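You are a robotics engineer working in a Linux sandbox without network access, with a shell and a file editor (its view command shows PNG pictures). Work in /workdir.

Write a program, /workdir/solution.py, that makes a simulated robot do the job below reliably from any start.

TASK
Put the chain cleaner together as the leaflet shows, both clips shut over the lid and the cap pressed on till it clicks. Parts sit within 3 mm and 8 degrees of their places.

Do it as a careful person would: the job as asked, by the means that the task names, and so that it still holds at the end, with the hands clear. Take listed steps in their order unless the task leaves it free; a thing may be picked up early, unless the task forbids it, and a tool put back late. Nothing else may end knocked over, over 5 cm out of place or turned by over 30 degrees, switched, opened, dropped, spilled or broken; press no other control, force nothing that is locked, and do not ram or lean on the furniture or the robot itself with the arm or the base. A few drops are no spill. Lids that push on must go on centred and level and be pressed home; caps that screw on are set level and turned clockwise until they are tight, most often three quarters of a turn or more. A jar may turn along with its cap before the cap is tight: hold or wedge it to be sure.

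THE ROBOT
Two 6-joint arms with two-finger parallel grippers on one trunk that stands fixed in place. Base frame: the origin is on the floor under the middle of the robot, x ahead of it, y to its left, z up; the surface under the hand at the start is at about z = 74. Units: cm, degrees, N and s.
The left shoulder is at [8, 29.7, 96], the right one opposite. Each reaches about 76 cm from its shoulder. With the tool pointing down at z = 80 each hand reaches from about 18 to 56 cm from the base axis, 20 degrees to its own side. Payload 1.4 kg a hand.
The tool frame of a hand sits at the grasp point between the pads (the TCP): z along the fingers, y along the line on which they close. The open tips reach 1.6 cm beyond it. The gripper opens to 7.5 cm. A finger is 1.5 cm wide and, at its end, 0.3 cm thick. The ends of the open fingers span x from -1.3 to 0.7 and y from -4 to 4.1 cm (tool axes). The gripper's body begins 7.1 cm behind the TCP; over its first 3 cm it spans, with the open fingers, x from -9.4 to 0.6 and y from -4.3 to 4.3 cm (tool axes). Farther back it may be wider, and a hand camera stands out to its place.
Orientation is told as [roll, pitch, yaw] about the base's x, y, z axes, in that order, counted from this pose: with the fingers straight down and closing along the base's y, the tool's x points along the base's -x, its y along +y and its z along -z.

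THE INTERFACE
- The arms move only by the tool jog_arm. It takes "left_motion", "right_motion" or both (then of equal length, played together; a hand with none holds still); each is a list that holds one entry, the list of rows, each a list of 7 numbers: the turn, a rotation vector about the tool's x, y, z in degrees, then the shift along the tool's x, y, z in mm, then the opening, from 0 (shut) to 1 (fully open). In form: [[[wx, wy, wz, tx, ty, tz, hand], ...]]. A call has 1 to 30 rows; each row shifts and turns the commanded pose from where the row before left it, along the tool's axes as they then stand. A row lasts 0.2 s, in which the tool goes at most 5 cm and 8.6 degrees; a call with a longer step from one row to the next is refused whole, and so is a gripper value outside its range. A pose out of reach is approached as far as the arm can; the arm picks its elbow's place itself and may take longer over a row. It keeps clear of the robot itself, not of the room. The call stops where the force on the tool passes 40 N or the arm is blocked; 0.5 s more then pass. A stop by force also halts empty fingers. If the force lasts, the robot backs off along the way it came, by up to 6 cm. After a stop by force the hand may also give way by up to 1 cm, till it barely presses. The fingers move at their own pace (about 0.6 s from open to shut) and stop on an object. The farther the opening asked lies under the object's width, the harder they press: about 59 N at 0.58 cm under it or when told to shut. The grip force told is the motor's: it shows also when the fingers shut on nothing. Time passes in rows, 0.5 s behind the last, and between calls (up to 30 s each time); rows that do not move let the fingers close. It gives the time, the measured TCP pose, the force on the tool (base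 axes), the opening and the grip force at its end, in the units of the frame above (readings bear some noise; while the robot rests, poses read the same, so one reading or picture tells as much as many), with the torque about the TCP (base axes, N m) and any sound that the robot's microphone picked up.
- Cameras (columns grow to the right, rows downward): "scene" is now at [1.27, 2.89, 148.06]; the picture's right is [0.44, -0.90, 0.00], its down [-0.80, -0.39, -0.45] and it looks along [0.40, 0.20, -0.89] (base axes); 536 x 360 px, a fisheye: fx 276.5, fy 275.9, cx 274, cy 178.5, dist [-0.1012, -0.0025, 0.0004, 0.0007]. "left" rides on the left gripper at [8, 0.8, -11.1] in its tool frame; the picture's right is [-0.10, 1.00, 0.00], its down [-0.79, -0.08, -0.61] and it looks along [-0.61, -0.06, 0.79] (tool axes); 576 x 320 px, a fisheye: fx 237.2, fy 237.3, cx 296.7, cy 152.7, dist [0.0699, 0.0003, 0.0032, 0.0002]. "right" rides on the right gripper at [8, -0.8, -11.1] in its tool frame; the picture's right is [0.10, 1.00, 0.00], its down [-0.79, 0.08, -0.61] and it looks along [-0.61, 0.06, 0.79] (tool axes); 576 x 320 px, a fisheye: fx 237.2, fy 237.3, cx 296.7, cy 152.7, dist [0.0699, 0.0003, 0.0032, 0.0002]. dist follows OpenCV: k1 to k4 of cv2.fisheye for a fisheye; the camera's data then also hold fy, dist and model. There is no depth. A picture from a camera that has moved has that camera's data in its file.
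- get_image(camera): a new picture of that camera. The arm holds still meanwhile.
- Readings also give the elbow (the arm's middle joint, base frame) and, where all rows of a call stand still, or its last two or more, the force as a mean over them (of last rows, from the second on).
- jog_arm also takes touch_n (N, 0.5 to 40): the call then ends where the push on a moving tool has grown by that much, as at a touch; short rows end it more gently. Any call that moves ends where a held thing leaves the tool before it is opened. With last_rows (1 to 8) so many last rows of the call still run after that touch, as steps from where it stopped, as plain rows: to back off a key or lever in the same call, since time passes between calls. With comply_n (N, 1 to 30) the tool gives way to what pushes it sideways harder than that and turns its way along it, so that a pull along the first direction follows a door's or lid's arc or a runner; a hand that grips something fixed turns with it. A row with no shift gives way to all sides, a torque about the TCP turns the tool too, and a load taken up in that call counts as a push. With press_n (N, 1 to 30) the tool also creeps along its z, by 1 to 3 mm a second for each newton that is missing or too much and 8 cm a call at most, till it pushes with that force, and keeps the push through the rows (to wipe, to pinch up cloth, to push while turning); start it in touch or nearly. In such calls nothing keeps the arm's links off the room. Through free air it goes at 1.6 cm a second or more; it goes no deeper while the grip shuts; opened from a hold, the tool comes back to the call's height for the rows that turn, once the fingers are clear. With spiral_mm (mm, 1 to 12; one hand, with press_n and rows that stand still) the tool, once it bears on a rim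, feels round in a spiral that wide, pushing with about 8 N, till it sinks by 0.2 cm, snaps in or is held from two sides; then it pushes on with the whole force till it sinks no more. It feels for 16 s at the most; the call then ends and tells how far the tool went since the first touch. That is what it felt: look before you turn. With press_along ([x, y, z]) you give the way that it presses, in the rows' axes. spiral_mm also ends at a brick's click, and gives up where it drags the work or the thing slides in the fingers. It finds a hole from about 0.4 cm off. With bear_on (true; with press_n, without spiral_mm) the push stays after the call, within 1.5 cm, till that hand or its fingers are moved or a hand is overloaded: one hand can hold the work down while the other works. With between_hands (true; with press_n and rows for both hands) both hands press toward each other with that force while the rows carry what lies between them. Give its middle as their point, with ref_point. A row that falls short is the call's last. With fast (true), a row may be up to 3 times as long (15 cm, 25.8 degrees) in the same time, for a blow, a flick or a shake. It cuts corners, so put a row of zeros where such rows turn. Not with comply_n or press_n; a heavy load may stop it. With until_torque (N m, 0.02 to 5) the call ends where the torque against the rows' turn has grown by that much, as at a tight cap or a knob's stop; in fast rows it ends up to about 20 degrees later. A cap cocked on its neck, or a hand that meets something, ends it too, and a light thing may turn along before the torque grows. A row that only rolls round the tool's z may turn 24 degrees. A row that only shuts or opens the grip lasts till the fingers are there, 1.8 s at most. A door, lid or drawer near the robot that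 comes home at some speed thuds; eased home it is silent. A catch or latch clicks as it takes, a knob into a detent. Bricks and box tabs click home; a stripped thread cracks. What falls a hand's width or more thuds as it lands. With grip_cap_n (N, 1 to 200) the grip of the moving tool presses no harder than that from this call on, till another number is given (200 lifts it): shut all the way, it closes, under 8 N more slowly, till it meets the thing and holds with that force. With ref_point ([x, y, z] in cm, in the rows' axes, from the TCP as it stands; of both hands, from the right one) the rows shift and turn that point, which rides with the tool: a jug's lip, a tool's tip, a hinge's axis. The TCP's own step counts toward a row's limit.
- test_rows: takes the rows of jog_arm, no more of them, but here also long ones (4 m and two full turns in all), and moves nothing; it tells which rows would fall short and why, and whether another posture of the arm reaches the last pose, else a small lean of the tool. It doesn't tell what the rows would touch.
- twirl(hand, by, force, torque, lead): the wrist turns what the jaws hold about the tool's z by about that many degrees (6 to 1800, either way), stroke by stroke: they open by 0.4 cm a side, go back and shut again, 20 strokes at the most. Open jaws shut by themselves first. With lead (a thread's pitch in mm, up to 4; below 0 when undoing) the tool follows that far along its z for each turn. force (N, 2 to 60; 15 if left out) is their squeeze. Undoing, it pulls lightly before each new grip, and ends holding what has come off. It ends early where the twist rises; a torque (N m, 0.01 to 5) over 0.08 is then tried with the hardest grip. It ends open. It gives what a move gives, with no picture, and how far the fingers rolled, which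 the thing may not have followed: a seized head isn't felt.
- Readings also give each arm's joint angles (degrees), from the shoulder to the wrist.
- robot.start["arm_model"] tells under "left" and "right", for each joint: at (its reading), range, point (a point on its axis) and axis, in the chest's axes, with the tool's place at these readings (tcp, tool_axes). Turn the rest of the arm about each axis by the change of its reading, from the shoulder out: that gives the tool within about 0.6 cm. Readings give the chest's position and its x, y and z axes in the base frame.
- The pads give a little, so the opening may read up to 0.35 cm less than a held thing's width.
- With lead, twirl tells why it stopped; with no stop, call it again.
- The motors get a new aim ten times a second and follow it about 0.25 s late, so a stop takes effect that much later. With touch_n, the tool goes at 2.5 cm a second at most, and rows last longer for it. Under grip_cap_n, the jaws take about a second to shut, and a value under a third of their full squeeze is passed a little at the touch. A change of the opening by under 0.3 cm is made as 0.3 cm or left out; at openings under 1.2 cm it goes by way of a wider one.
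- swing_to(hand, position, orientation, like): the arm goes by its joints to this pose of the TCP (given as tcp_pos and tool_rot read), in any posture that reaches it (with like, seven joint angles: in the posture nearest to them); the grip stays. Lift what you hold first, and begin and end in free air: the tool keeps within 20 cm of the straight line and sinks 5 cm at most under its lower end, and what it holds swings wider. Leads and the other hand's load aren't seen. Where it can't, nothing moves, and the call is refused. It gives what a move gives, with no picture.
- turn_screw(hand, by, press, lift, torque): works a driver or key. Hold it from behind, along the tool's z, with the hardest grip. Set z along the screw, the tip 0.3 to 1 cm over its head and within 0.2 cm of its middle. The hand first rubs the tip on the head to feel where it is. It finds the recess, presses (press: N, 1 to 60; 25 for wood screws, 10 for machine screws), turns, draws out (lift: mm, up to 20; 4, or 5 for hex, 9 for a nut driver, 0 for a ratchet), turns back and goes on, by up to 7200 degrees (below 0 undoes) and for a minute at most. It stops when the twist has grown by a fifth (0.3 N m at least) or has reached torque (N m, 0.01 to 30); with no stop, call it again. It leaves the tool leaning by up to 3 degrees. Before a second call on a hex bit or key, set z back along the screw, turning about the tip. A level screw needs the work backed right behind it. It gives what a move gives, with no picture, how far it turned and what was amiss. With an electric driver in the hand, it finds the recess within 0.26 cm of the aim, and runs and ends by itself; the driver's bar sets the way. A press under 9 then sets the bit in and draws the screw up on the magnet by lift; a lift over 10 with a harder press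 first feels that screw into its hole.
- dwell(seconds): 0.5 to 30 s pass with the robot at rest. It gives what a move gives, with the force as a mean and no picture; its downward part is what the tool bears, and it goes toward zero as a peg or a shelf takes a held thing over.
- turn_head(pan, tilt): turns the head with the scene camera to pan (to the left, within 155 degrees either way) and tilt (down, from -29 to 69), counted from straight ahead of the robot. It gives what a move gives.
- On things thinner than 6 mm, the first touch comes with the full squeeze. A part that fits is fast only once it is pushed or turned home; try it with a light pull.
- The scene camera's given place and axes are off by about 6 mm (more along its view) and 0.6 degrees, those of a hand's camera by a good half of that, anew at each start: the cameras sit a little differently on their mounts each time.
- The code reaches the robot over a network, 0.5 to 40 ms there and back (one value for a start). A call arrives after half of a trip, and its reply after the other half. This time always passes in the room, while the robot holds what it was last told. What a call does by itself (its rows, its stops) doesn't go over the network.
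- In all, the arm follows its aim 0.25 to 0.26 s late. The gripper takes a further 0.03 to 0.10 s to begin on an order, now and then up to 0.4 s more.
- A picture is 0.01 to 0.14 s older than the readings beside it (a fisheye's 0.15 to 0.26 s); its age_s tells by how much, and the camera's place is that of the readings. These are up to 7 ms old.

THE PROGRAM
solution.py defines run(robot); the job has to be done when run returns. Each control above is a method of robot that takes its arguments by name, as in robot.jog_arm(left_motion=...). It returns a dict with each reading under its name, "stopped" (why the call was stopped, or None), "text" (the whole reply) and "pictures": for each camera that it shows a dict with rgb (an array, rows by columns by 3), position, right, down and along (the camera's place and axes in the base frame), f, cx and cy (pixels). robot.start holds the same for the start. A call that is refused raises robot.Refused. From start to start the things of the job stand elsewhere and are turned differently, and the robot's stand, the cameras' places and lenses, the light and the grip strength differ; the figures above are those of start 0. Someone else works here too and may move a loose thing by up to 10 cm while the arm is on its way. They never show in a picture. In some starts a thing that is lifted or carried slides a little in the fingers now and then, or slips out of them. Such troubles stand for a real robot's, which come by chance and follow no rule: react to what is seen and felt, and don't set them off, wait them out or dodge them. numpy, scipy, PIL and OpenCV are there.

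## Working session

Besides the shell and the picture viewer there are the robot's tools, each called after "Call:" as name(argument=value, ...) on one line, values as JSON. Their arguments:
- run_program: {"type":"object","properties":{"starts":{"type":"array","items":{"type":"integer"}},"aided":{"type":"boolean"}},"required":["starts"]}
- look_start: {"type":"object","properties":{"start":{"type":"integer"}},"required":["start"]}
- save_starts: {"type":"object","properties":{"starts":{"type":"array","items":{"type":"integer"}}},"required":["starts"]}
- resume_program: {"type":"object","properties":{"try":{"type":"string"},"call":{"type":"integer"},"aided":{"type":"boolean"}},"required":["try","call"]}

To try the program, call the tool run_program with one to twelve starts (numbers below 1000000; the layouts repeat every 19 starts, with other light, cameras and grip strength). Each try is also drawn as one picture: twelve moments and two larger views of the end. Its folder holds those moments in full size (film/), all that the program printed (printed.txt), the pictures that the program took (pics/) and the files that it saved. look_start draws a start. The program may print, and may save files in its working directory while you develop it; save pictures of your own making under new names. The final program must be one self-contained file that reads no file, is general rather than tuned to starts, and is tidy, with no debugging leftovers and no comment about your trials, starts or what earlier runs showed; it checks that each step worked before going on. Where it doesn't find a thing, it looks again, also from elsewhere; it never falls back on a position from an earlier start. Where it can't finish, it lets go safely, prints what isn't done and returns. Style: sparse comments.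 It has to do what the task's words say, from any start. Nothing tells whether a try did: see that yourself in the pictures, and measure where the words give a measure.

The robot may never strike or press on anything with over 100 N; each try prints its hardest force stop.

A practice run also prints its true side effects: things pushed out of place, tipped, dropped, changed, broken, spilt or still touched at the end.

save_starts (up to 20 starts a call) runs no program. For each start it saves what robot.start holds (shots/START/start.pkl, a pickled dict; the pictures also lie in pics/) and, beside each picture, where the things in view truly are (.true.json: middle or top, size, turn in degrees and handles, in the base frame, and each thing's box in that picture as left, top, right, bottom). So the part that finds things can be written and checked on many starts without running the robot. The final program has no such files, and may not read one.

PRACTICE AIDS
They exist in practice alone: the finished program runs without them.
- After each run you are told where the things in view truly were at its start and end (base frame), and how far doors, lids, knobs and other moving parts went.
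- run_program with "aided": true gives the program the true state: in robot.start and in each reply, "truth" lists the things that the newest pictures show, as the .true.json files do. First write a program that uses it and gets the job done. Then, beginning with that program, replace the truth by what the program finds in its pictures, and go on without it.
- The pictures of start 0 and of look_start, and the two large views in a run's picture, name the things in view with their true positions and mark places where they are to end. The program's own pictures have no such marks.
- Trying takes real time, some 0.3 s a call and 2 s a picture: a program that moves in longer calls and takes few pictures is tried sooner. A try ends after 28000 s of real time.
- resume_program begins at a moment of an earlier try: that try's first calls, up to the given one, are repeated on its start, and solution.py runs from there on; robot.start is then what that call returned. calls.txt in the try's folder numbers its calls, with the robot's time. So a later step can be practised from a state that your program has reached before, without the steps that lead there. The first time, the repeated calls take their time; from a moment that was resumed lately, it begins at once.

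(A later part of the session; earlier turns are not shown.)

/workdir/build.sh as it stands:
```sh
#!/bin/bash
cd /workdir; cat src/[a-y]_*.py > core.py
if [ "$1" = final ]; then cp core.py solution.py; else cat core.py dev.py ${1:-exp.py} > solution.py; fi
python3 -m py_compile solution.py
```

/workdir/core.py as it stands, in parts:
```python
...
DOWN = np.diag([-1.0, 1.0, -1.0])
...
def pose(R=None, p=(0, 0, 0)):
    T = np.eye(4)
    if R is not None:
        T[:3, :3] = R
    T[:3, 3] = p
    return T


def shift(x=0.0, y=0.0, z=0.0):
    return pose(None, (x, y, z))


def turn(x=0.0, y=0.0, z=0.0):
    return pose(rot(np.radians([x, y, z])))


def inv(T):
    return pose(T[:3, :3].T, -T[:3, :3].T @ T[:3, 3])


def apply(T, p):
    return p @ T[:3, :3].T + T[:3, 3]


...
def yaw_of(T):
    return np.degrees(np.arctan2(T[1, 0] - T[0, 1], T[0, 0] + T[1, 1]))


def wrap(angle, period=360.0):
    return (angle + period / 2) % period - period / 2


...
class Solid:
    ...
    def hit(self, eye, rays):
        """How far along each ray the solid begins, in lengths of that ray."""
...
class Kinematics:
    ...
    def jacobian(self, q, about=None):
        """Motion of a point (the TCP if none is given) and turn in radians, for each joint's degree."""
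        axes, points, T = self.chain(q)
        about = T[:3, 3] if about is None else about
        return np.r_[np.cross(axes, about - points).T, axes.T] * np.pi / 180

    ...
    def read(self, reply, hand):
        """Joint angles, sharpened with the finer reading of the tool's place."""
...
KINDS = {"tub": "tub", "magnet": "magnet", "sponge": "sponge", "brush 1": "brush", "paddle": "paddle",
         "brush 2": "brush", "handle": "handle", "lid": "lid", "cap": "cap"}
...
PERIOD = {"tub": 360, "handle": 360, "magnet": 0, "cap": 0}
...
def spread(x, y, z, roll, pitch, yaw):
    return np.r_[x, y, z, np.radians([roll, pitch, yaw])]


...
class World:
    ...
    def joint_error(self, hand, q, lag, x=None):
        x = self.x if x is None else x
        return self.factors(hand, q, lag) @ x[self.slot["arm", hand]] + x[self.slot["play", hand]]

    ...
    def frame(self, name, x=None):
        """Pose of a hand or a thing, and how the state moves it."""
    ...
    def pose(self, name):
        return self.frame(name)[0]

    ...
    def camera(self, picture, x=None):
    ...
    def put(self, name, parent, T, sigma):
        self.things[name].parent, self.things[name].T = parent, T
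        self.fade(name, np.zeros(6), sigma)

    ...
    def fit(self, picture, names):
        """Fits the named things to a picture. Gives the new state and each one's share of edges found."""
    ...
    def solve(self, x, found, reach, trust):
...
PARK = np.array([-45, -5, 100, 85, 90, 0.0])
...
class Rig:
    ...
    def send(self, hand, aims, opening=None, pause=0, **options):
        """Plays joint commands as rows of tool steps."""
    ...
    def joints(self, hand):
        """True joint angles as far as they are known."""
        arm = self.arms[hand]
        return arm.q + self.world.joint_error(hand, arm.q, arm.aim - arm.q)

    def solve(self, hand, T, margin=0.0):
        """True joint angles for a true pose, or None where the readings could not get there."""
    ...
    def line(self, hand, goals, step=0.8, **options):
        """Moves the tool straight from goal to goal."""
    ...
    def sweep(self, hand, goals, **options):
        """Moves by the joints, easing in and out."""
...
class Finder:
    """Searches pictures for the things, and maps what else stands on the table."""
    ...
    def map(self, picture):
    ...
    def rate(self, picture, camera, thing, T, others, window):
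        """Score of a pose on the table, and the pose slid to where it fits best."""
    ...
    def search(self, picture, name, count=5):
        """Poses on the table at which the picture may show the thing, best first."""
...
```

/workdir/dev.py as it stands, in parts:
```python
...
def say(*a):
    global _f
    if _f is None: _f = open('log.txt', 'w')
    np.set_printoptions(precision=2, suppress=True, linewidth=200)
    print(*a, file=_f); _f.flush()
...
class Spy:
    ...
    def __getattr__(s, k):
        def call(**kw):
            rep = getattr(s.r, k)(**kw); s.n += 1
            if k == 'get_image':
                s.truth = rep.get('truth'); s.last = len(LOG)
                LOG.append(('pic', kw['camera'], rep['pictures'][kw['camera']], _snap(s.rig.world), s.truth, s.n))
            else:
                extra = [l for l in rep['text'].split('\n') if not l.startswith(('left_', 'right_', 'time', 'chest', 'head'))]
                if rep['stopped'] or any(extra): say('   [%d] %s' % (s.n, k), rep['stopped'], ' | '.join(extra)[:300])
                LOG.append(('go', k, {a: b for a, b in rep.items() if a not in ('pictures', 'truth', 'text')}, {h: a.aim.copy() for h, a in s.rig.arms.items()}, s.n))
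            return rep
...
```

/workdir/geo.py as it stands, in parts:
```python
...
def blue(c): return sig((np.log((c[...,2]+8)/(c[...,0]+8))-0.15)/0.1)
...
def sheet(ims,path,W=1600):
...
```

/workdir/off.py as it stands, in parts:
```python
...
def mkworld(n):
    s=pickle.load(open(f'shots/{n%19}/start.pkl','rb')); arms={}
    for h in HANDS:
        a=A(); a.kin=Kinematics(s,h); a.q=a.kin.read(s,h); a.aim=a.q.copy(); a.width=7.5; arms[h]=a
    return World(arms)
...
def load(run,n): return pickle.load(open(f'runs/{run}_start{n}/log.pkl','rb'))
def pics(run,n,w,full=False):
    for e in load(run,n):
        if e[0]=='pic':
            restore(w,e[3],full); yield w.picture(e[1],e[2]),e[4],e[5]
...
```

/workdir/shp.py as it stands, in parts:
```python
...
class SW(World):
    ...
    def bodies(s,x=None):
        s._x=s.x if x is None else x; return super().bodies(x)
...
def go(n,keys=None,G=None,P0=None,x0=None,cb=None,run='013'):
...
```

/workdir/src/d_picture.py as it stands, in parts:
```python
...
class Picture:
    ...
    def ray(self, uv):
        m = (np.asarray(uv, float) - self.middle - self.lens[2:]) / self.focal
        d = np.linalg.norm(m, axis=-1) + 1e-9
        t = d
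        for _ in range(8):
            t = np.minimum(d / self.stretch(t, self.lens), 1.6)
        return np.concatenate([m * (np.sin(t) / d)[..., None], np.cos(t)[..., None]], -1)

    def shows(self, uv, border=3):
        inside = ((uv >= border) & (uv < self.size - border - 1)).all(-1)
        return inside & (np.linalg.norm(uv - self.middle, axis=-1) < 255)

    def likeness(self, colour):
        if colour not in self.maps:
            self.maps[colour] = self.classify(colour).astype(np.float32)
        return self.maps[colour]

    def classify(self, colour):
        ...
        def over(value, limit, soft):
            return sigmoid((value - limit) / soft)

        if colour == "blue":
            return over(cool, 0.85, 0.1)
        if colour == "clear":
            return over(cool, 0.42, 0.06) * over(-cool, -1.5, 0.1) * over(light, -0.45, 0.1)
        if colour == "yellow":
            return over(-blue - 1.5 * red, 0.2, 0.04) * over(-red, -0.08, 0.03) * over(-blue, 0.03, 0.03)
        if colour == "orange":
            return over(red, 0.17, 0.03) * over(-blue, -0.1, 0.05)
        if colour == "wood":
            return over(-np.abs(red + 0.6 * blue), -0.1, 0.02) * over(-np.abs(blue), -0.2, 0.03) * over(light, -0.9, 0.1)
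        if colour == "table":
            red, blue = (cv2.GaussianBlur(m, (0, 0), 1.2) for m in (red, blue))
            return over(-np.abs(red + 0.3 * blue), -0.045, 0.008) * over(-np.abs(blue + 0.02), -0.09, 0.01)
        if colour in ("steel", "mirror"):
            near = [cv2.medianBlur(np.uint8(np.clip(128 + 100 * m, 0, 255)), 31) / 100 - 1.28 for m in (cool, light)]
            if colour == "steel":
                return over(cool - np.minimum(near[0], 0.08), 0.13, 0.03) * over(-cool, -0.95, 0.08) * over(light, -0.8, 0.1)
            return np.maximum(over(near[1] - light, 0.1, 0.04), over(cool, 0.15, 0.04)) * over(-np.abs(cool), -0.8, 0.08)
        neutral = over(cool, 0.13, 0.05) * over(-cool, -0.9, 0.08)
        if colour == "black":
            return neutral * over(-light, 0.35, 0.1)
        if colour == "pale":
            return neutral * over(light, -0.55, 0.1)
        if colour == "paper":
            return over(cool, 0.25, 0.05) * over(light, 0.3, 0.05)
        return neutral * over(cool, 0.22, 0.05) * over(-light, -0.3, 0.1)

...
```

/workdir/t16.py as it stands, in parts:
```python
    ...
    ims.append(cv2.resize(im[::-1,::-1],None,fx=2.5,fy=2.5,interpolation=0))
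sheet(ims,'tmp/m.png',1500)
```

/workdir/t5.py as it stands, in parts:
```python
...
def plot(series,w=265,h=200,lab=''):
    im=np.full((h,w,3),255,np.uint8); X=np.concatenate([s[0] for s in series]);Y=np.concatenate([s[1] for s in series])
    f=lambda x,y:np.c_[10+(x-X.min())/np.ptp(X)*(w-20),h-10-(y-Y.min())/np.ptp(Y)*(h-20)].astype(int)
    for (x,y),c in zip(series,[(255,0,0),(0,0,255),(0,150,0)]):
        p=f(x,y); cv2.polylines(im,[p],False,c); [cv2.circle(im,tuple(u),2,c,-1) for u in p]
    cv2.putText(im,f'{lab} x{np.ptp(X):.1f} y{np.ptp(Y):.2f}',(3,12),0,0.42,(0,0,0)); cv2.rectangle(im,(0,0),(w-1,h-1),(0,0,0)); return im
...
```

```bash
cd /workdir && sed -i 's/^        d=\[min(/        if not cand: continue\n        d=[min(/' t16.py && export OMP_NUM_THREADS=1 OPENBLAS_NUM_THREADS=1; python3 t16.py
```

```text
0: tub 79/21 lid 93/34 spo 61/66(-56°)! pad 74/75(52°)! han 61/50(179°) cap 82/0 bru 48/45 bru MISS/45 mag 85/80 3
1: tub 79/9 lid 85/35 spo 70/55(-19°) pad 72/0(8°) han 71/43 cap 79/7 bru 67/38(17°) bru 63/38(10°) mag 90/76 2
2: tub 78/14 lid 76/32 spo 71/62(16°) pad 63/77(-36°)! han MISS/45 bru 64/60 bru 58/60(-10°)! mag 94/81 2
3: tub 83/18 lid 91/32 spo 64/56(-13°) pad 61/82(78°)! han 73/41 cap 83/0 bru 55/44 bru MISS/44 mag 93/78 2
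4: tub 73/15 lid 89/37 spo 67/58(-76°) pad 67/0(-52°) han 68/47 cap 80/5 bru 69/42 bru 60/42(-12°) mag 85/77 2
5: tub 76/16 lid 89/34 spo 60/63! pad 66/74(-67°)! han 66/51(-180°) cap 84/7 bru 52/46(13°) bru 45/46! mag 92/79 2
6: tub 71/17 lid 81/33 spo 60/63! pad 62/71(-86°)! han 67/42 cap 79/18 bru 57/44 bru 45/44(16°) mag 87/76 3
7: tub 80/10 lid 83/34 spo 77/62 pad 61/0(-86°) han 60/42 bru 63/32 bru 62/32 mag 91/82 2
8: tub 77/17 lid 91/34 spo 58/63(-10°)! pad 67/0(-31°) han MISS/41 cap 85/0 bru MISS/55 bru MISS/55 mag 93/78 2
9: tub 78/19 lid 90/37 spo 61/58(-64°) pad 65/75(79°)! han 75/39(-180°) cap 81/0 bru 58/41 bru 58/41(12°) mag 92/79 2
10: tub 77/12 lid 87/32 spo 70/62(-16°) pad 67/0 han 73/42 cap 81/6 bru 63/38 bru 57/38 mag 91/83 2
11: tub 80/19 lid 87/41 spo 61/61(-25°) pad 57/80(-39°)! han 67/51(179°) cap 81/0 bru 61/47(13°) bru MISS/47 mag 95/84 2
12: tub 72/20 lid 88/37 spo 59/63(12°)! pad 54/78(-40°)! han 69/51(-178°) cap 84/35 bru 61/45 bru 53/45(-12°) mag 92/92! 3
13: tub 79/17 lid 91/33 spo 65/58(34°) pad 71/76(14°)! han 75/44(179°) cap 83/0 bru 63/41(-8°) bru 58/41(10°) mag 93/82 2
14: tub 79/16 lid 83/35 spo 62/62(-27°) pad 53/0(63°) han 62/43(-180°) cap 85/3 bru 60/47 bru 48/47(-17°) mag 94/80 2
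15: tub 72/15 lid 88/29 spo 64/58(-80°) pad 68/81! han 70/44(179°) bru 62/44 bru 58/44(-16°) mag 92/83 2
16: tub 79/14 lid 88/33 spo 59/52(12°) pad 75/0(-16°) han 70/43(179°) cap 83/9 bru 67/31 bru 62/31 mag 89/76 2
17: tub 78/12 lid 88/34 spo 67/62 pad 67/79(86°)! han 67/44 cap 84/3 bru 54/46 bru 51/46 mag 93/78 2
18: tub 77/19 lid 90/30 spo 69/59(22°) pad 61/0(-80°) han 78/39(179°) bru 70/41 bru MISS/41 mag MISS/79 3
```

```bash
cd /workdir && cat > t17.py <<'E'
from shp import *
import collections
S=collections.defaultdict(list); keep=[]
def cb(w,pic,sh,k):
    cam=w.camera(pic)[0]; B=w.bodies()
    keep.append((n,k,w.x.copy(),w.P.copy(),{nm:t.T for nm,t in w.things.items()}))
    if pic.camera!='scene' and k%3: return
    uv=np.moveaxis(np.mgrid[:pic.size[1],:pic.size[0]][::-1],0,2); rays=pic.ray(uv.reshape(-1,2))@cam[:3,:3].T
    d=np.array([s.hit(apply(inv(T),cam[:3,3]),rays@T[:3,:3]) for _,s,T,_ in B]).reshape(-1,*uv.shape[:2]); lab=np.where(np.isfinite(d.min(0)),d.argmin(0),-1)
    for i,b in enumerate(B):
        if b[1].colour and (b[0] in sh and sh[b[0]][0]>.4):
            m=ndimage.binary_erosion(lab==i,iterations=1)&pic.shows(uv)
            if m.sum(): v=np.c_[pic.red[m],pic.blue[m],pic.light[m],pic.likeness(b[1].colour)[m]]; S[(KINDS.get(b[0],'hand'),b[1].colour,pic.camera=='scene')].append(v[::max(1,len(v)//200)])
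for n in (0,6,13,17): go(n,cb=cb)
pickle.dump(keep,open('tmp/keep.pkl','wb'))
for k in sorted(S):
    v=np.concatenate(S[k]); p=lambda a:np.percentile(a,[3,20,50,80,97])
    print(k,len(v),'red',p(v[:,0]),'blue',p(v[:,1]),'cool',p(v[:,1]-v[:,0]),'light',p(v[:,2]),round(v[:,3].mean(),2))
E
export OMP_NUM_THREADS=1 OPENBLAS_NUM_THREADS=1; python3 t17.py | sed 's/  */ /g'
```

```text
('brush', 'black', False) 17670 red [-0.209 -0.179 -0.142 -0.083 0.007] blue [0.029 0.162 0.238 0.284 0.325] cool [0.036 0.251 0.38 0.458 0.513] light [-1.948 -1.419 -1.047 -0.726 -0.308] 0.85
('brush', 'black', True) 308 red [-0.202 -0.173 -0.111 -0.044 0.028] blue [-0.041 0.068 0.179 0.258 0.308] cool [-0.05 0.118 0.29 0.419 0.5 ] light [-1.33 -1.137 -0.906 -0.627 0.115] 0.66
('brush', 'pale', False) 7835 red [-0.201 -0.183 -0.165 -0.148 -0.119] blue [0.158 0.203 0.237 0.26 0.284] cool [0.284 0.352 0.404 0.44 0.477] light [-0.434 -0.129 0.127 0.416 0.786] 0.96
('brush', 'pale', True) 27 red [-0.202 -0.175 -0.169 -0.141 -0.109] blue [0.161 0.217 0.247 0.27 0.303] cool [0.273 0.351 0.417 0.447 0.5 ] light [-0.24 -0.039 0.042 0.372 0.606] 0.98
('cap', 'orange', False) 11216 red [0.218 0.371 0.424 0.461 0.523] blue [-0.951 -0.672 -0.51 -0.343 -0.019] cool [-1.462 -1.132 -0.935 -0.715 -0.249] light [-1.165 -0.757 -0.145 0.004 0.25 ] 0.98
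('cap', 'orange', True) 98 red [0.267 0.315 0.353 0.389 0.441] blue [-0.611 -0.473 -0.392 -0.299 -0.135] cool [-1.036 -0.866 -0.738 -0.61 -0.439] light [-0.284 -0.041 0.058 0.128 0.217] 0.99
('hand', 'grey', False) 27442 red [-0.204 -0.186 -0.165 -0.135 -0.076] blue [0.141 0.216 0.263 0.293 0.318] cool [0.221 0.355 0.427 0.476 0.509] light [-0.854 -0.676 -0.426 -0.136 0.393] 0.88
('handle', 'black', False) 9187 red [-0.22 -0.174 -0.148 -0.099 -0.004] blue [0.071 0.196 0.251 0.287 0.379] cool [0.082 0.3 0.402 0.454 0.593] light [-1.773 -1.234 -0.929 -0.769 -0.534] 0.91
('handle', 'black', True) 469 red [-0.191 -0.162 -0.122 -0.076 -0.011] blue [0.06 0.161 0.228 0.286 0.335] cool [0.078 0.239 0.358 0.438 0.491] light [-1.23 -1.056 -0.912 -0.818 -0.681] 0.9
('lid', 'blue', False) 3992 red [-0.808 -0.721 -0.651 -0.559 -0.452] blue [0.615 0.699 0.75 0.783 0.818] cool [1.074 1.26 1.402 1.503 1.618] light [-0.615 -0.374 -0.09 0.052 0.223] 0.98
('lid', 'blue', True) 26 red [-0.666 -0.611 -0.545 -0.506 -0.45 ] blue [0.593 0.649 0.671 0.713 0.729] cool [1.044 1.156 1.229 1.318 1.394] light [-0.133 -0.057 0.011 0.063 0.177] 0.96
('lid', 'clear', False) 8328 red [-0.377 -0.329 -0.291 -0.26 -0.206] blue [0.262 0.337 0.376 0.419 0.471] cool [0.473 0.598 0.666 0.749 0.844] light [-0.109 0.245 0.417 0.53 0.621] 0.95
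('lid', 'clear', True) 925 red [-0.365 -0.315 -0.29 -0.275 -0.242] blue [0.333 0.351 0.373 0.41 0.457] cool [0.585 0.627 0.661 0.722 0.818] light [0.235 0.268 0.305 0.361 0.426] 0.98
('magnet', 'mirror', False) 5498 red [-0.032 0.004 0.027 0.045 0.066] blue [-0.189 -0.147 -0.106 -0.049 0.031] cool [-0.246 -0.19 -0.133 -0.057 0.056] light [-0.804 -0.662 -0.546 -0.437 -0.263] 0.98
('magnet', 'mirror', True) 14 red [-0.065 -0.021 0.02 0.035 0.041] blue [-0.172 -0.149 -0.098 -0.042 0.05 ] cool [-0.205 -0.183 -0.117 -0.022 0.107] light [-0.728 -0.626 -0.549 -0.434 -0.202] 1.0
('magnet', 'steel', False) 3947 red [-0.193 -0.166 -0.148 -0.128 -0.098] blue [0.129 0.169 0.198 0.216 0.261] cool [0.232 0.297 0.348 0.378 0.454] light [-0.526 -0.103 0.18 0.34 0.605] 0.98
('magnet', 'steel', True) 25 red [-0.181 -0.154 -0.131 -0.109 -0.063] blue [0.108 0.151 0.18 0.204 0.243] cool [0.178 0.256 0.312 0.356 0.424] light [-0.162 -0.069 0.045 0.364 0.459] 0.98
('paddle', 'yellow', False) 10457 red [-0.057 -0.015 0.018 0.048 0.102] blue [-1.732 -1.244 -0.898 -0.599 -0.233] cool [-1.796 -1.287 -0.915 -0.594 -0.219] light [-0.971 -0.626 -0.32 -0.029 0.343] 0.81
('paddle', 'yellow', True) 229 red [-0.04 -0.014 0.006 0.024 0.07 ] blue [-1.28 -1.031 -0.83 -0.635 -0.445] cool [-1.305 -1.048 -0.831 -0.613 -0.413] light [-0.499 -0.295 -0.134 0.043 0.346] 0.89
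('sponge', 'yellow', False) 7122 red [-0.111 -0.079 -0.05 -0.019 -0.002] blue [-0.691 -0.612 -0.553 -0.478 -0.341] cool [-0.678 -0.583 -0.504 -0.4 -0.264] light [-0.687 -0.341 0.011 0.302 0.606] 0.97
('sponge', 'yellow', True) 495 red [-0.105 -0.089 -0.072 -0.045 -0.016] blue [-0.629 -0.553 -0.485 -0.407 -0.31 ] cool [-0.606 -0.5 -0.407 -0.328 -0.227] light [-0.102 0.057 0.276 0.393 0.498] 0.99
('tub', 'blue', False) 11803 red [-1.192 -1.012 -0.753 -0.542 -0.34 ] blue [0.593 0.723 0.815 0.911 1.018] cool [0.948 1.27 1.58 1.93 2.125] light [-1.819 -1.323 -0.724 -0.208 0.168] 0.97
('tub', 'blue', True) 954 red [-1.168 -0.857 -0.617 -0.462 -0.342] blue [0.641 0.715 0.799 0.918 1.106] cool [1.011 1.189 1.426 1.802 2.193] light [-1.718 -1.173 -0.856 -0.341 -0.017] 0.97
('tub', 'orange', False) 21586 red [0.214 0.332 0.397 0.45 0.515] blue [-0.818 -0.524 -0.367 -0.203 0.144] cool [-1.323 -0.963 -0.76 -0.54 -0.107] light [-0.763 -0.507 -0.358 -0.195 0.159] 0.95
('tub', 'orange', True) 275 red [0.208 0.315 0.378 0.426 0.465] blue [-0.614 -0.476 -0.345 -0.19 0.077] cool [-1.08 -0.903 -0.713 -0.505 -0.163] light [-0.586 -0.48 -0.345 -0.208 -0.035] 0.95
```

```bash
cd /workdir && python3 - <<'E'
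s=open('src/d_picture.py').read()
s=s.replace('''over(-red, -0.08, 0.03) * over(-blue, 0.03, 0.03)''','''over(-red - 0.05 * blue, -0.08, 0.025) * over(-blue, 0.03, 0.03)''')
s=s.replace('''np.maximum(over(near[1] - light, 0.1, 0.04), over(cool, 0.15, 0.04)) * over(-np.abs(cool), -0.8, 0.08)''','''over(near[1] - light, 0.1, 0.04) * over(-np.abs(cool + 0.15), -0.28, 0.04) * over(light, -1.2, 0.1)''')
s=s.replace('''return neutral * over(-light, 0.35, 0.1)''','''return np.maximum(neutral, over(-np.abs(cool), -0.9, 0.08) * over(-light, 1.0, 0.1)) * over(-light, 0.3, 0.1)''')
open('src/d_picture.py','w').write(s)
E
./build.sh; cat > t18.py <<'E'
from off import *
keep={(a[0],a[1]):a[2:] for a in pickle.load(open('tmp/keep.pkl','rb'))}
R=[]
for n in map(int,sys.argv[1:]):
    w=mkworld(n); f=Finder(w); c=0
    for pic,tr,k in pics('013',n,w):
        c+=1
        if pic.camera=='scene' or c%3: continue
        x,P,TT=keep[n,k]; w.x,w.P=x.copy(),P.copy()
        for name in ('tub','lid','sponge','paddle','handle','cap','brush 1','magnet'):
            for nm in w.things: w.things[nm].T=None
            if name!='tub': w.things['tub'].T=TT['tub']
            cand=[T for kk,T in TT.items() if KINDS[kk]==KINDS[name] and T is not None]
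            for s,T in f.search(pic,name,4):
                if s<.3: continue
                U=min(cand,key=lambda U:np.linalg.norm(U[:2,3]-T[:2,3])); d=np.linalg.norm(U[:2,3]-T[:2,3]); p=PERIOD.get(KINDS[name],180)
                w.put(name,None,T,spread(.3,.3,0,0,0,6)); x2,P2,sh=w.fit(pic,[name]); T2=w.frame(name,x2)[0]; w.things[name].T=None
                cam=w.camera(pic)[0]
                s2=f.rate(pic,cam,w.things[name],T2,w.bodies(),0.01)[0]
                R.append((name,d<2,np.linalg.norm(T[:3,3]-cam[:3,3]),s2,sh[name][0],sh[name][1],wrap(yaw_of(T2)-yaw_of(U),p) if p else 0,np.linalg.norm(U[:2,3]-T2[:2,3]),n,k,T2[:2,3]))
pickle.dump(R,open(f'tmp/R{sys.argv[1]}.pkl','wb'))
E
export OMP_NUM_THREADS=1 OPENBLAS_NUM_THREADS=1; (python3 t18.py 0 6 & python3 t18.py 13 17; wait); cat > t19.py <<'E'
from off import *
import matplotlib; matplotlib.use('Agg'); import matplotlib.pyplot as plt
R=pickle.load(open('tmp/R0.pkl','rb'))+pickle.load(open('tmp/R13.pkl','rb'))
fig,ax=plt.subplots(2,4,figsize=(15,7.5))
for a,nm in zip(ax.flat,('tub','lid','sponge','paddle','handle','cap','brush 1','magnet')):
    for r in R:
        if r[0]==nm and r[2]<45: a.plot(r[3],r[4],'o' if r[2]<30 else '+',c='r' if not r[1] else 'g' if abs(r[6])<8 and r[7]<.5 else 'b',ms=4)
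    a.set_title(nm); a.set_xlim(.2,1); a.set_ylim(0,1); a.grid()
plt.tight_layout(); plt.savefig('tmp/m.png',dpi=90)
E
python3 t19.py
```

```text
Traceback (most recent call last):
  File "/workdir/t19.py", line 2, in <module>
    import matplotlib; matplotlib.use('Agg'); import matplotlib.pyplot as plt
    ^^^^^^^^^^^^^^^^^
ModuleNotFoundError: No module named 'matplotlib'
```

```bash
cd /workdir && cat > t19.py <<'E'
from off import *
R=pickle.load(open('tmp/R0.pkl','rb'))+pickle.load(open('tmp/R13.pkl','rb'))
ims=[]
for nm in ('tub','lid','sponge','paddle','handle','cap','brush 1','magnet'):
    im=np.full((300,300,3),255,np.uint8)
    for t in range(0,300,30): cv2.line(im,(t,0),(t,300),(220,)*3 if t else 0); cv2.line(im,(0,t),(300,t),(220,)*3 if t else 0)
    for r in R:
        if r[0]==nm and r[2]<45: cv2.circle(im,(int(r[3]*300),int(300-r[4]*300)),3,(0,0,255) if not r[1] else (0,160,0) if abs(r[6])<8 and r[7]<.5 else (255,0,0),-1 if r[2]<30 else 1)
    cv2.putText(im,nm,(5,20),0,.6,0); ims.append(im)
sheet(ims,'tmp/m.png',1200)
E
python3 t19.py
```

```text
(no output)
```

View /workdir/tmp/m.png

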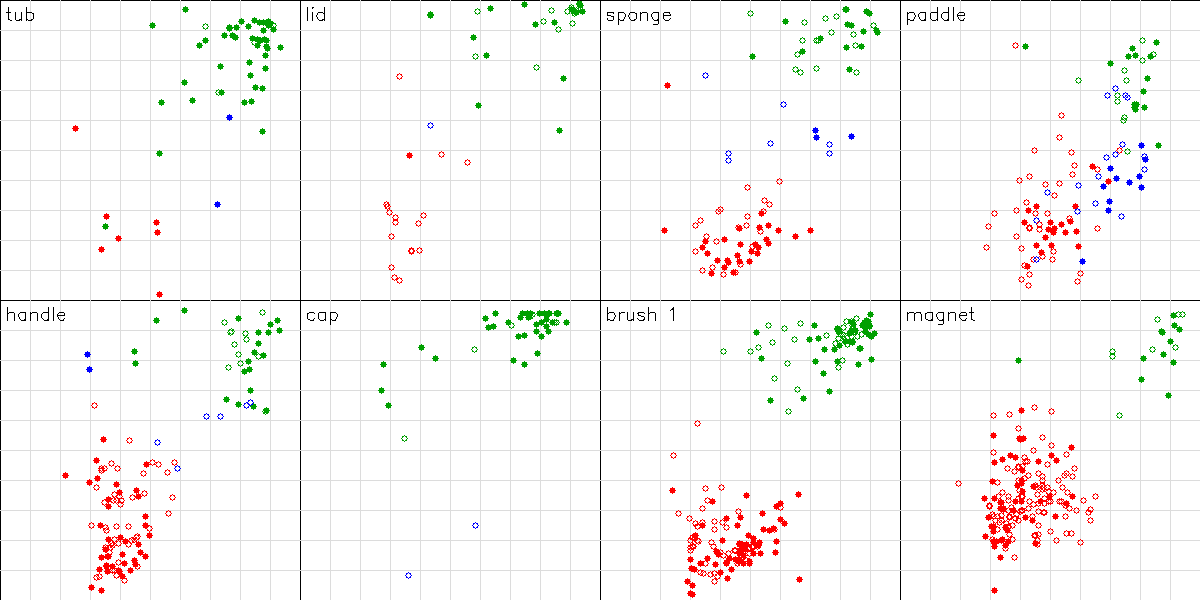

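```bash
cd /workdir
cat > build.sh <<'E'
#!/bin/bash
cd /workdir; cat src/[a-y]_*.py > core.py
if [ "$1" = final ]; then cat core.py src/z_run.py | grep -v '#D$' > solution.py; else cat core.py dev.py ${1:-exp.py} > solution.py; fi
python3 -m py_compile solution.py
E
cat > exp.py <<'E'
def run(robot):
    spy=Spy(robot); r=Rig(spy); spy.rig=r; w=r.world; out=[]
    try:
        r.sweep('right',[PARK]); h='left'; a=r.arms[h]
        q0=r.solve(h,shift(33,12,88)@turn(z=-34)@pose(DOWN)); r.sweep(h,[q0]); say(q0,a.kin.jacobian(q0)[:3])
        rng=np.random.default_rng(0); way=np.ones(6,int)
        for i in range(420):
            at=r.joints(h); go=rng.random(6)<0.4
            sg=np.where(np.abs(at-q0)>1.2,np.sign(q0-at),np.where(rng.random(6)<.6,2*way-1,1-2*way))
            dq=go*sg*rng.choice([.05,.1,.2,.35,.6],6); up=(dq>0).astype(int)
            lag=a.lag[up,np.arange(6)]; q=at+dq; before=a.aim-a.q
            aim=np.where(go,q-w.joint_error(h,q,lag)+lag,a.aim)
            n=1 if i%2 else 3
            r.send(h,[a.aim+(aim-a.aim)*(k+1)/n for k in range(n)],pause=1)
            got=r.joints(h)-at; out.append((dq,got,up==way,n,before,a.aim-a.q,lag))
            for j in np.flatnonzero(go&(np.abs(got)>.1)): a.lag[up[j],j]+=0.15*(a.aim[j]-a.q[j]-a.lag[up[j],j])
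            way=np.where(go,up,way)
        _pk.dump(out,open('steps.pkl','wb'))
    except Exception: say(_tb.format_exc())
E
sed -i "s/if not l.startswith(('left_', 'right_', 'time', 'chest', 'head'))/if not l.startswith(('left_', 'right_', 'time', 'chest', 'head')) and 'joints allow' not in l/" dev.py; ./build.sh
```

```text
(no output)
```

Call:
run_program(starts=[2,9])

```text
start 2: the program ran to its end; ended at 475 s after 422 calls; force stops 0; side effects: none; picture: runs/014_start2/film.png
truly, at the start (base frame, cm): blue cleaner tub middle [47.9, 12.6, 76.4], turned -102.0 degrees; round magnet middle [46.9, -7.2, 75.1], turned -11.0 degrees; yellow sponge middle [51.0, -11.8, 76.7], turned 169.0 degrees; brush wheel middle [46.9, 25.2, 75.6], turned -42.0 degrees; paddle wheel middle [64.4, 31.5, 75.6], turned 179.0 degrees; brush wheel middle [58.2, 14.2, 75.6], turned 90.0 degrees; clear cleaner lid middle [57.3, -7.0, 75.8], turned -89.0 degrees; black handle middle [60.3, 5.4, 75.1], turned 98.0 degrees; seventeen tooth sprocket middle [28.3, -41.2, 77.7], turned -68.0 degrees; blue spacer middle [27.3, -50.7, 77.1], turned -90.0 degrees; fourteen tooth sprocket middle [38.5, -39.6, 77.7], turned -74.0 degrees; blue spacer middle [33.7, -50.7, 77.1], turned -90.0 degrees; nineteen tooth sprocket middle [28.5, -31.0, 77.7], turned -104.0 degrees; blue spacer middle [40.1, -50.7, 77.1], turned -90.0 degrees; front orange clip middle [44.9, 12.4, 77.6], turned to 80.0 degrees (shut 0.0, open 80.0); fifteen tooth sprocket middle [39.1, -29.4, 77.7], turned -83.0 degrees
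truly, at the end (base frame, cm): blue cleaner tub middle [47.9, 12.6, 76.4], turned -102.0 degrees; round magnet middle [46.9, -7.2, 75.1], turned -11.0 degrees; yellow sponge middle [51.0, -11.8, 76.7], turned 169.0 degrees; brush wheel middle [46.9, 25.2, 75.6], turned -42.0 degrees; paddle wheel middle [64.4, 31.5, 75.6], turned 179.0 degrees; brush wheel middle [58.2, 14.2, 75.6], turned 90.0 degrees; clear cleaner lid middle [57.3, -7.0, 75.8], turned -89.0 degrees; black handle middle [60.3, 5.4, 75.1], turned 98.0 degrees; orange filler cap middle [63.6, 0.5, 74.6], turned -71.0 degrees; front orange clip middle [44.9, 12.4, 77.6], turned to 80.0 degrees (shut 0.0, open 80.0); seventeen tooth sprocket middle [28.3, -41.2, 77.7], turned -68.0 degrees; blue spacer middle [27.3, -50.7, 77.1], turned -90.0 degrees; nineteen tooth sprocket middle [28.5, -31.0, 77.7], turned -104.0 degrees; blue spacer middle [33.7, -50.7, 77.1], turned -90.0 degrees; fourteen tooth sprocket middle [38.5, -39.6, 77.7], turned -74.0 degrees; twenty-one tooth sprocket middle [28.9, -19.6, 77.7], turned -107.0 degrees
truly, parts that move: front orange clip turns from 0 (shut) to 80 (open) degrees: 80 at the start, 80 to 80 on the way, 80 at the end; back orange clip turns from 0 (shut) to 80 (open) degrees: 80 at the start, 80 to 80 on the way, 80 at the end

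start 9: the program ran to its end; ended at 485 s after 422 calls; force stops 0; side effects: none; picture: runs/014_start9/film.png
truly, at the start (base frame, cm): blue cleaner tub middle [49.6, 12.7, 76.4], turned 2.0 degrees; round magnet middle [57.0, -6.3, 75.1], turned -21.0 degrees; yellow sponge middle [39.0, 22.1, 76.7], turned -114.0 degrees; brush wheel middle [69.7, 25.5, 75.6], turned -2.0 degrees; paddle wheel middle [49.0, -9.7, 75.6], turned 146.0 degrees; brush wheel middle [65.7, 12.4, 75.6], turned 68.0 degrees; clear cleaner lid middle [68.9, -2.9, 75.8], turned -94.0 degrees; black handle middle [49.6, 29.9, 75.1], turned -98.0 degrees; orange filler cap middle [60.7, -18.0, 74.6], turned -96.0 degrees; twenty-one tooth sprocket middle [33.9, -24.6, 77.7], turned -107.0 degrees; sixteen tooth sprocket middle [45.1, -24.4, 77.7], turned -119.0 degrees; nineteen tooth sprocket middle [33.5, -36.0, 77.7], turned -104.0 degrees; fifteen tooth sprocket middle [44.1, -34.4, 77.7], turned -83.0 degrees; thirteen tooth sprocket middle [54.5, -25.2, 77.7], turned -112.0 degrees; front orange clip middle [50.5, 9.8, 77.6], turned to 80.0 degrees (shut 0.0, open 80.0); sprocket board middle [43.7, -35.0, 76.0], turned -90.0 degrees
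truly, at the end (base frame, cm): blue cleaner tub middle [49.6, 12.7, 76.4], turned 2.0 degrees; round magnet middle [57.0, -6.3, 75.1], turned -21.0 degrees; yellow sponge middle [39.0, 22.1, 76.7], turned -114.0 degrees; paddle wheel middle [49.0, -9.7, 75.6], turned 146.0 degrees; brush wheel middle [65.7, 12.4, 75.6], turned 68.0 degrees; clear cleaner lid middle [68.9, -2.9, 75.8], turned -94.0 degrees; black handle middle [49.6, 29.9, 75.1], turned -98.0 degrees; orange filler cap middle [60.7, -18.0, 74.6], turned -96.0 degrees; front orange clip middle [50.5, 9.8, 77.6], turned to 80.0 degrees (shut 0.0, open 80.0); back orange clip middle [50.3, 17.8, 77.6], turned to 80.0 degrees (shut 0.0, open 80.0); seventeen tooth sprocket middle [33.3, -46.2, 77.7], turned -68.0 degrees; nineteen tooth sprocket middle [33.5, -36.0, 77.7], turned -104.0 degrees; blue spacer middle [32.3, -55.7, 77.1], turned -90.0 degrees; blue spacer middle [38.7, -55.7, 77.1], turned -90.0 degrees; fourteen tooth sprocket middle [43.5, -44.6, 77.7], turned -74.0 degrees; twenty-one tooth sprocket middle [33.9, -24.6, 77.7], turned -107.0 degrees
truly, parts that move: front orange clip turns from 0 (shut) to 80 (open) degrees: 80 at the start, 80 to 80 on the way, 80 at the end; back orange clip turns from 0 (shut) to 80 (open) degrees: 80 at the start, 80 to 80 on the way, 80 at the end
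```

```bash
cd /workdir && cat runs/014_start2/log.txt; cat > t20.py <<'E'
from off import *
for n in (2,9):
    O=pickle.load(open(f'runs/014_start{n}/steps.pkl','rb'))[40:]
    dq,got,same,N,bef,aft,lag=[np.array(c) for c in zip(*O)]
    print('start',n)
    for j in range(6):
        s=f'J{j+1} idle {got[dq[:,j]==0,j].std():.3f} '
        for sm in (True,False):
            s+=' |same ' if sm else ' |rev '
            for m in (.05,.1,.2,.35,.6):
                k=(np.abs(np.abs(dq[:,j])-m)<1e-6)&(same[:,j]==sm); g=got[k,j]*np.sign(dq[k,j]); s+=f' {g.mean():.2f}±{g.std():.2f}'
        print(s)
E
python3 t20.py
```

```text
[33.75 24.46 97.79 57.75 90.   -0.25] [[-0.31 -0.12 -0.46 -0.35  0.16 -0.04]
 [-0.47  0.08  0.31  0.23  0.24 -0.06]
 [-0.   -0.53 -0.34  0.08  0.    0.  ]]
start 2
J1 idle 0.087  |same  0.06±0.12 0.03±0.12 0.24±0.13 0.32±0.11 0.53±0.13 |rev  0.02±0.09 0.03±0.06 0.16±0.16 0.33±0.17 0.64±0.14
J2 idle 0.124  |same  0.07±0.10 0.06±0.13 0.13±0.15 0.26±0.18 0.59±0.18 |rev  0.03±0.09 0.06±0.07 0.08±0.11 0.25±0.19 0.52±0.23
J3 idle 0.129  |same  0.07±0.13 0.06±0.08 0.22±0.20 0.29±0.14 0.48±0.21 |rev  0.06±0.14 0.10±0.18 0.12±0.09 0.34±0.20 0.53±0.28
J4 idle 0.174  |same  0.11±0.15 0.10±0.16 0.07±0.14 0.30±0.16 0.54±0.22 |rev  -0.02±0.14 0.09±0.25 0.21±0.17 0.19±0.21 0.47±0.19
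J5 idle 0.145  |same  0.11±0.12 0.06±0.11 0.18±0.14 0.24±0.17 0.48±0.18 |rev  0.11±0.12 0.07±0.13 0.23±0.15 0.31±0.18 0.50±0.13
J6 idle 0.132  |same  0.14±0.13 0.18±0.09 0.18±0.17 0.32±0.14 0.54±0.15 |rev  0.08±0.09 0.08±0.13 0.16±0.14 0.19±0.15 0.51±0.14
start 9
J1 idle 0.085  |same  0.05±0.09 0.08±0.10 0.16±0.14 0.29±0.13 0.57±0.13 |rev  0.14±0.10 0.16±0.14 0.18±0.08 0.23±0.17 0.54±0.23
J2 idle 0.124  |same  0.09±0.10 0.05±0.08 0.13±0.14 0.25±0.20 0.59±0.18 |rev  0.04±0.06 0.05±0.14 0.09±0.14 0.24±0.25 0.50±0.25
J3 idle 0.103  |same  0.06±0.10 0.09±0.12 0.04±0.07 0.22±0.22 0.50±0.23 |rev  0.01±0.05 0.16±0.18 0.09±0.17 0.34±0.25 0.48±0.20
J4 idle 0.151  |same  0.06±0.12 0.11±0.13 0.24±0.19 0.32±0.20 0.46±0.19 |rev  0.04±0.10 0.10±0.21 0.07±0.14 0.28±0.24 0.58±0.23
J5 idle 0.151  |same  0.06±0.12 0.14±0.14 0.15±0.19 0.31±0.13 0.50±0.13 |rev  0.05±0.09 0.07±0.14 0.16±0.17 0.23±0.13 0.59±0.11
J6 idle 0.123  |same  0.09±0.13 0.17±0.13 0.16±0.16 0.37±0.14 0.56±0.16 |rev  0.08±0.12 0.05±0.13 0.16±0.15 0.28±0.11 0.50±0.16
```

```bash
cd /workdir && cat > t21.py <<'E'
from off import *
O=pickle.load(open(f'runs/014_start2/steps.pkl','rb'))[40:]
dq,got,same,N,bef,aft,lag=[np.array(c) for c in zip(*O)]
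for j in (0,4):
    print('J',j+1,' '.join(f"[{dq[i,j]:.2f}>{got[i,j]:.2f}|{aft[i,j]:.2f}]" for i in range(45)))
idle=dq==0
for j in range(6):
    k=idle[1:,j]&idle[:-1,j]; k2=idle[1:,j]&~idle[:-1,j]
    g=got[1:,j]
    print(j,'idle after idle',g[k].std().round(3),(np.abs(g[k])>.05).mean().round(2),'after move',g[k2].std().round(3),(np.abs(g[k2])>.05).mean().round(2),'dir',np.mean(g[k2]*np.sign(dq[:-1,j][k2])).round(3), 'toward aim',np.mean(g[k]*np.sign(bef[1:,j][k])).round(3))
k=idle.all(1); print(got[k][:12])
E
python3 t21.py
```

```text
J 1 [0.60>0.73|0.33] [0.10>0.11|0.41] [0.10>-0.02|0.50] [0.00>0.29|0.28] [0.00>-0.03|0.30] [0.10>-0.12|0.58] [-0.60>-0.67|-0.42] [-0.10>0.09|-0.61] [0.35>0.39|0.41] [0.00>-0.03|0.43] [0.05>0.27|0.27] [0.00>-0.00|0.28] [-0.05>-0.05|-0.46] [0.10>0.02|0.47] [0.05>0.05|0.41] [-0.20>-0.09|-0.55] [0.00>-0.28|-0.34] [0.05>0.02|0.43] [-0.00>0.03|0.41] [0.00>0.03|0.39] [0.00>0.00|0.39] [0.00>-0.01|0.40] [0.60>0.45|0.52] [0.60>0.65|0.39] [0.00>-0.02|0.41] [-0.35>-0.58|-0.30] [-0.00>0.00|-0.30] [-0.00>0.09|-0.36] [-0.00>0.00|-0.37] [-0.10>0.06|-0.56] [-0.00>-0.35|-0.30] [0.00>-0.01|-0.30] [-0.00>-0.01|-0.29] [-0.20>-0.20|-0.44] [-0.00>0.02|-0.45] [0.00>-0.13|-0.36] [-0.60>-0.55|-0.47] [0.60>0.61|0.41] [-0.00>0.01|0.40] [0.60>0.54|0.47] [-0.35>-0.37|-0.43] [-0.00>-0.08|-0.37] [-0.00>0.06|-0.42] [-0.10>0.01|-0.52] [-0.00>-0.13|-0.42]
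J 5 [0.00>0.65|0.57] [0.00>0.15|0.44] [0.10>0.10|1.00] [-0.20>-0.06|-1.04] [0.20>0.51|0.74] [0.00>0.01|0.73] [-0.00>0.13|0.62] [-0.00>-0.01|0.63] [-0.05>-0.16|-0.82] [0.00>-0.12|-0.72] [-0.20>-0.40|-0.73] [-0.10>-0.06|-0.91] [0.35>0.61|0.74] [0.00>0.01|0.73] [0.60>0.56|0.96] [-0.00>0.37|0.65] [0.10>0.15|0.89] [-0.20>-0.17|-0.90] [0.00>-0.17|-0.76] [0.00>-0.01|-0.75] [0.00>0.00|-0.75] [-0.10>0.09|-1.04] [0.00>-0.27|-0.81] [0.10>0.17|0.86] [-0.10>-0.23|-0.78] [0.35>0.36|0.91] [0.00>0.26|0.69] [-0.20>-0.23|-0.84] [-0.00>-0.12|-0.74] [-0.00>0.12|-0.84] [-0.00>-0.06|-0.79] [-0.00>-0.01|-0.78] [-0.00>-0.11|-0.68] [-0.00>0.08|-0.75] [-0.20>-0.30|-0.78] [-0.00>-0.14|-0.66] [-0.00>0.04|-0.69] [0.35>0.31|0.95] [-0.00>0.06|0.89] [0.00>0.13|0.79] [0.00>0.23|0.59] [-0.20>-0.19|-0.86] [-0.00>0.05|-0.90] [-0.20>0.05|-1.07] [0.00>-0.35|-0.77]
0 idle after idle 0.063 0.35 after move 0.116 0.44 dir 0.06 toward aim 0.014
1 idle after idle 0.086 0.36 after move 0.159 0.49 dir 0.082 toward aim 0.024
2 idle after idle 0.115 0.44 after move 0.149 0.56 dir 0.057 toward aim 0.036
3 idle after idle 0.117 0.58 after move 0.234 0.7 dir 0.15 toward aim 0.046
4 idle after idle 0.108 0.53 after move 0.166 0.61 dir 0.104 toward aim 0.034
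5 idle after idle 0.084 0.4 after move 0.176 0.61 dir 0.117 toward aim 0.035
[[-0.004 -0.01   0.017  0.011  0.001 -0.002]
 [-0.009 -0.015  0.007 -0.037  0.004 -0.004]
 [ 0.014 -0.07   0.037 -0.208  0.01   0.058]
 [-0.005 -0.01   0.016  0.011  0.001 -0.002]
 [ 0.     0.     0.     0.     0.     0.   ]
 [ 0.009 -0.006  0.01   0.006 -0.003  0.004]
 [-0.005  0.027 -0.031  0.087  0.002 -0.003]
 [ 0.     0.     0.     0.     0.     0.   ]
 [-0.018  0.026  0.046  0.03  -0.008 -0.06 ]
 [ 0.067  0.013 -0.026 -0.245  0.099  0.033]
 [ 0.     0.     0.     0.     0.     0.   ]
 [-0.004 -0.002 -0.005  0.052  0.001 -0.002]]
```

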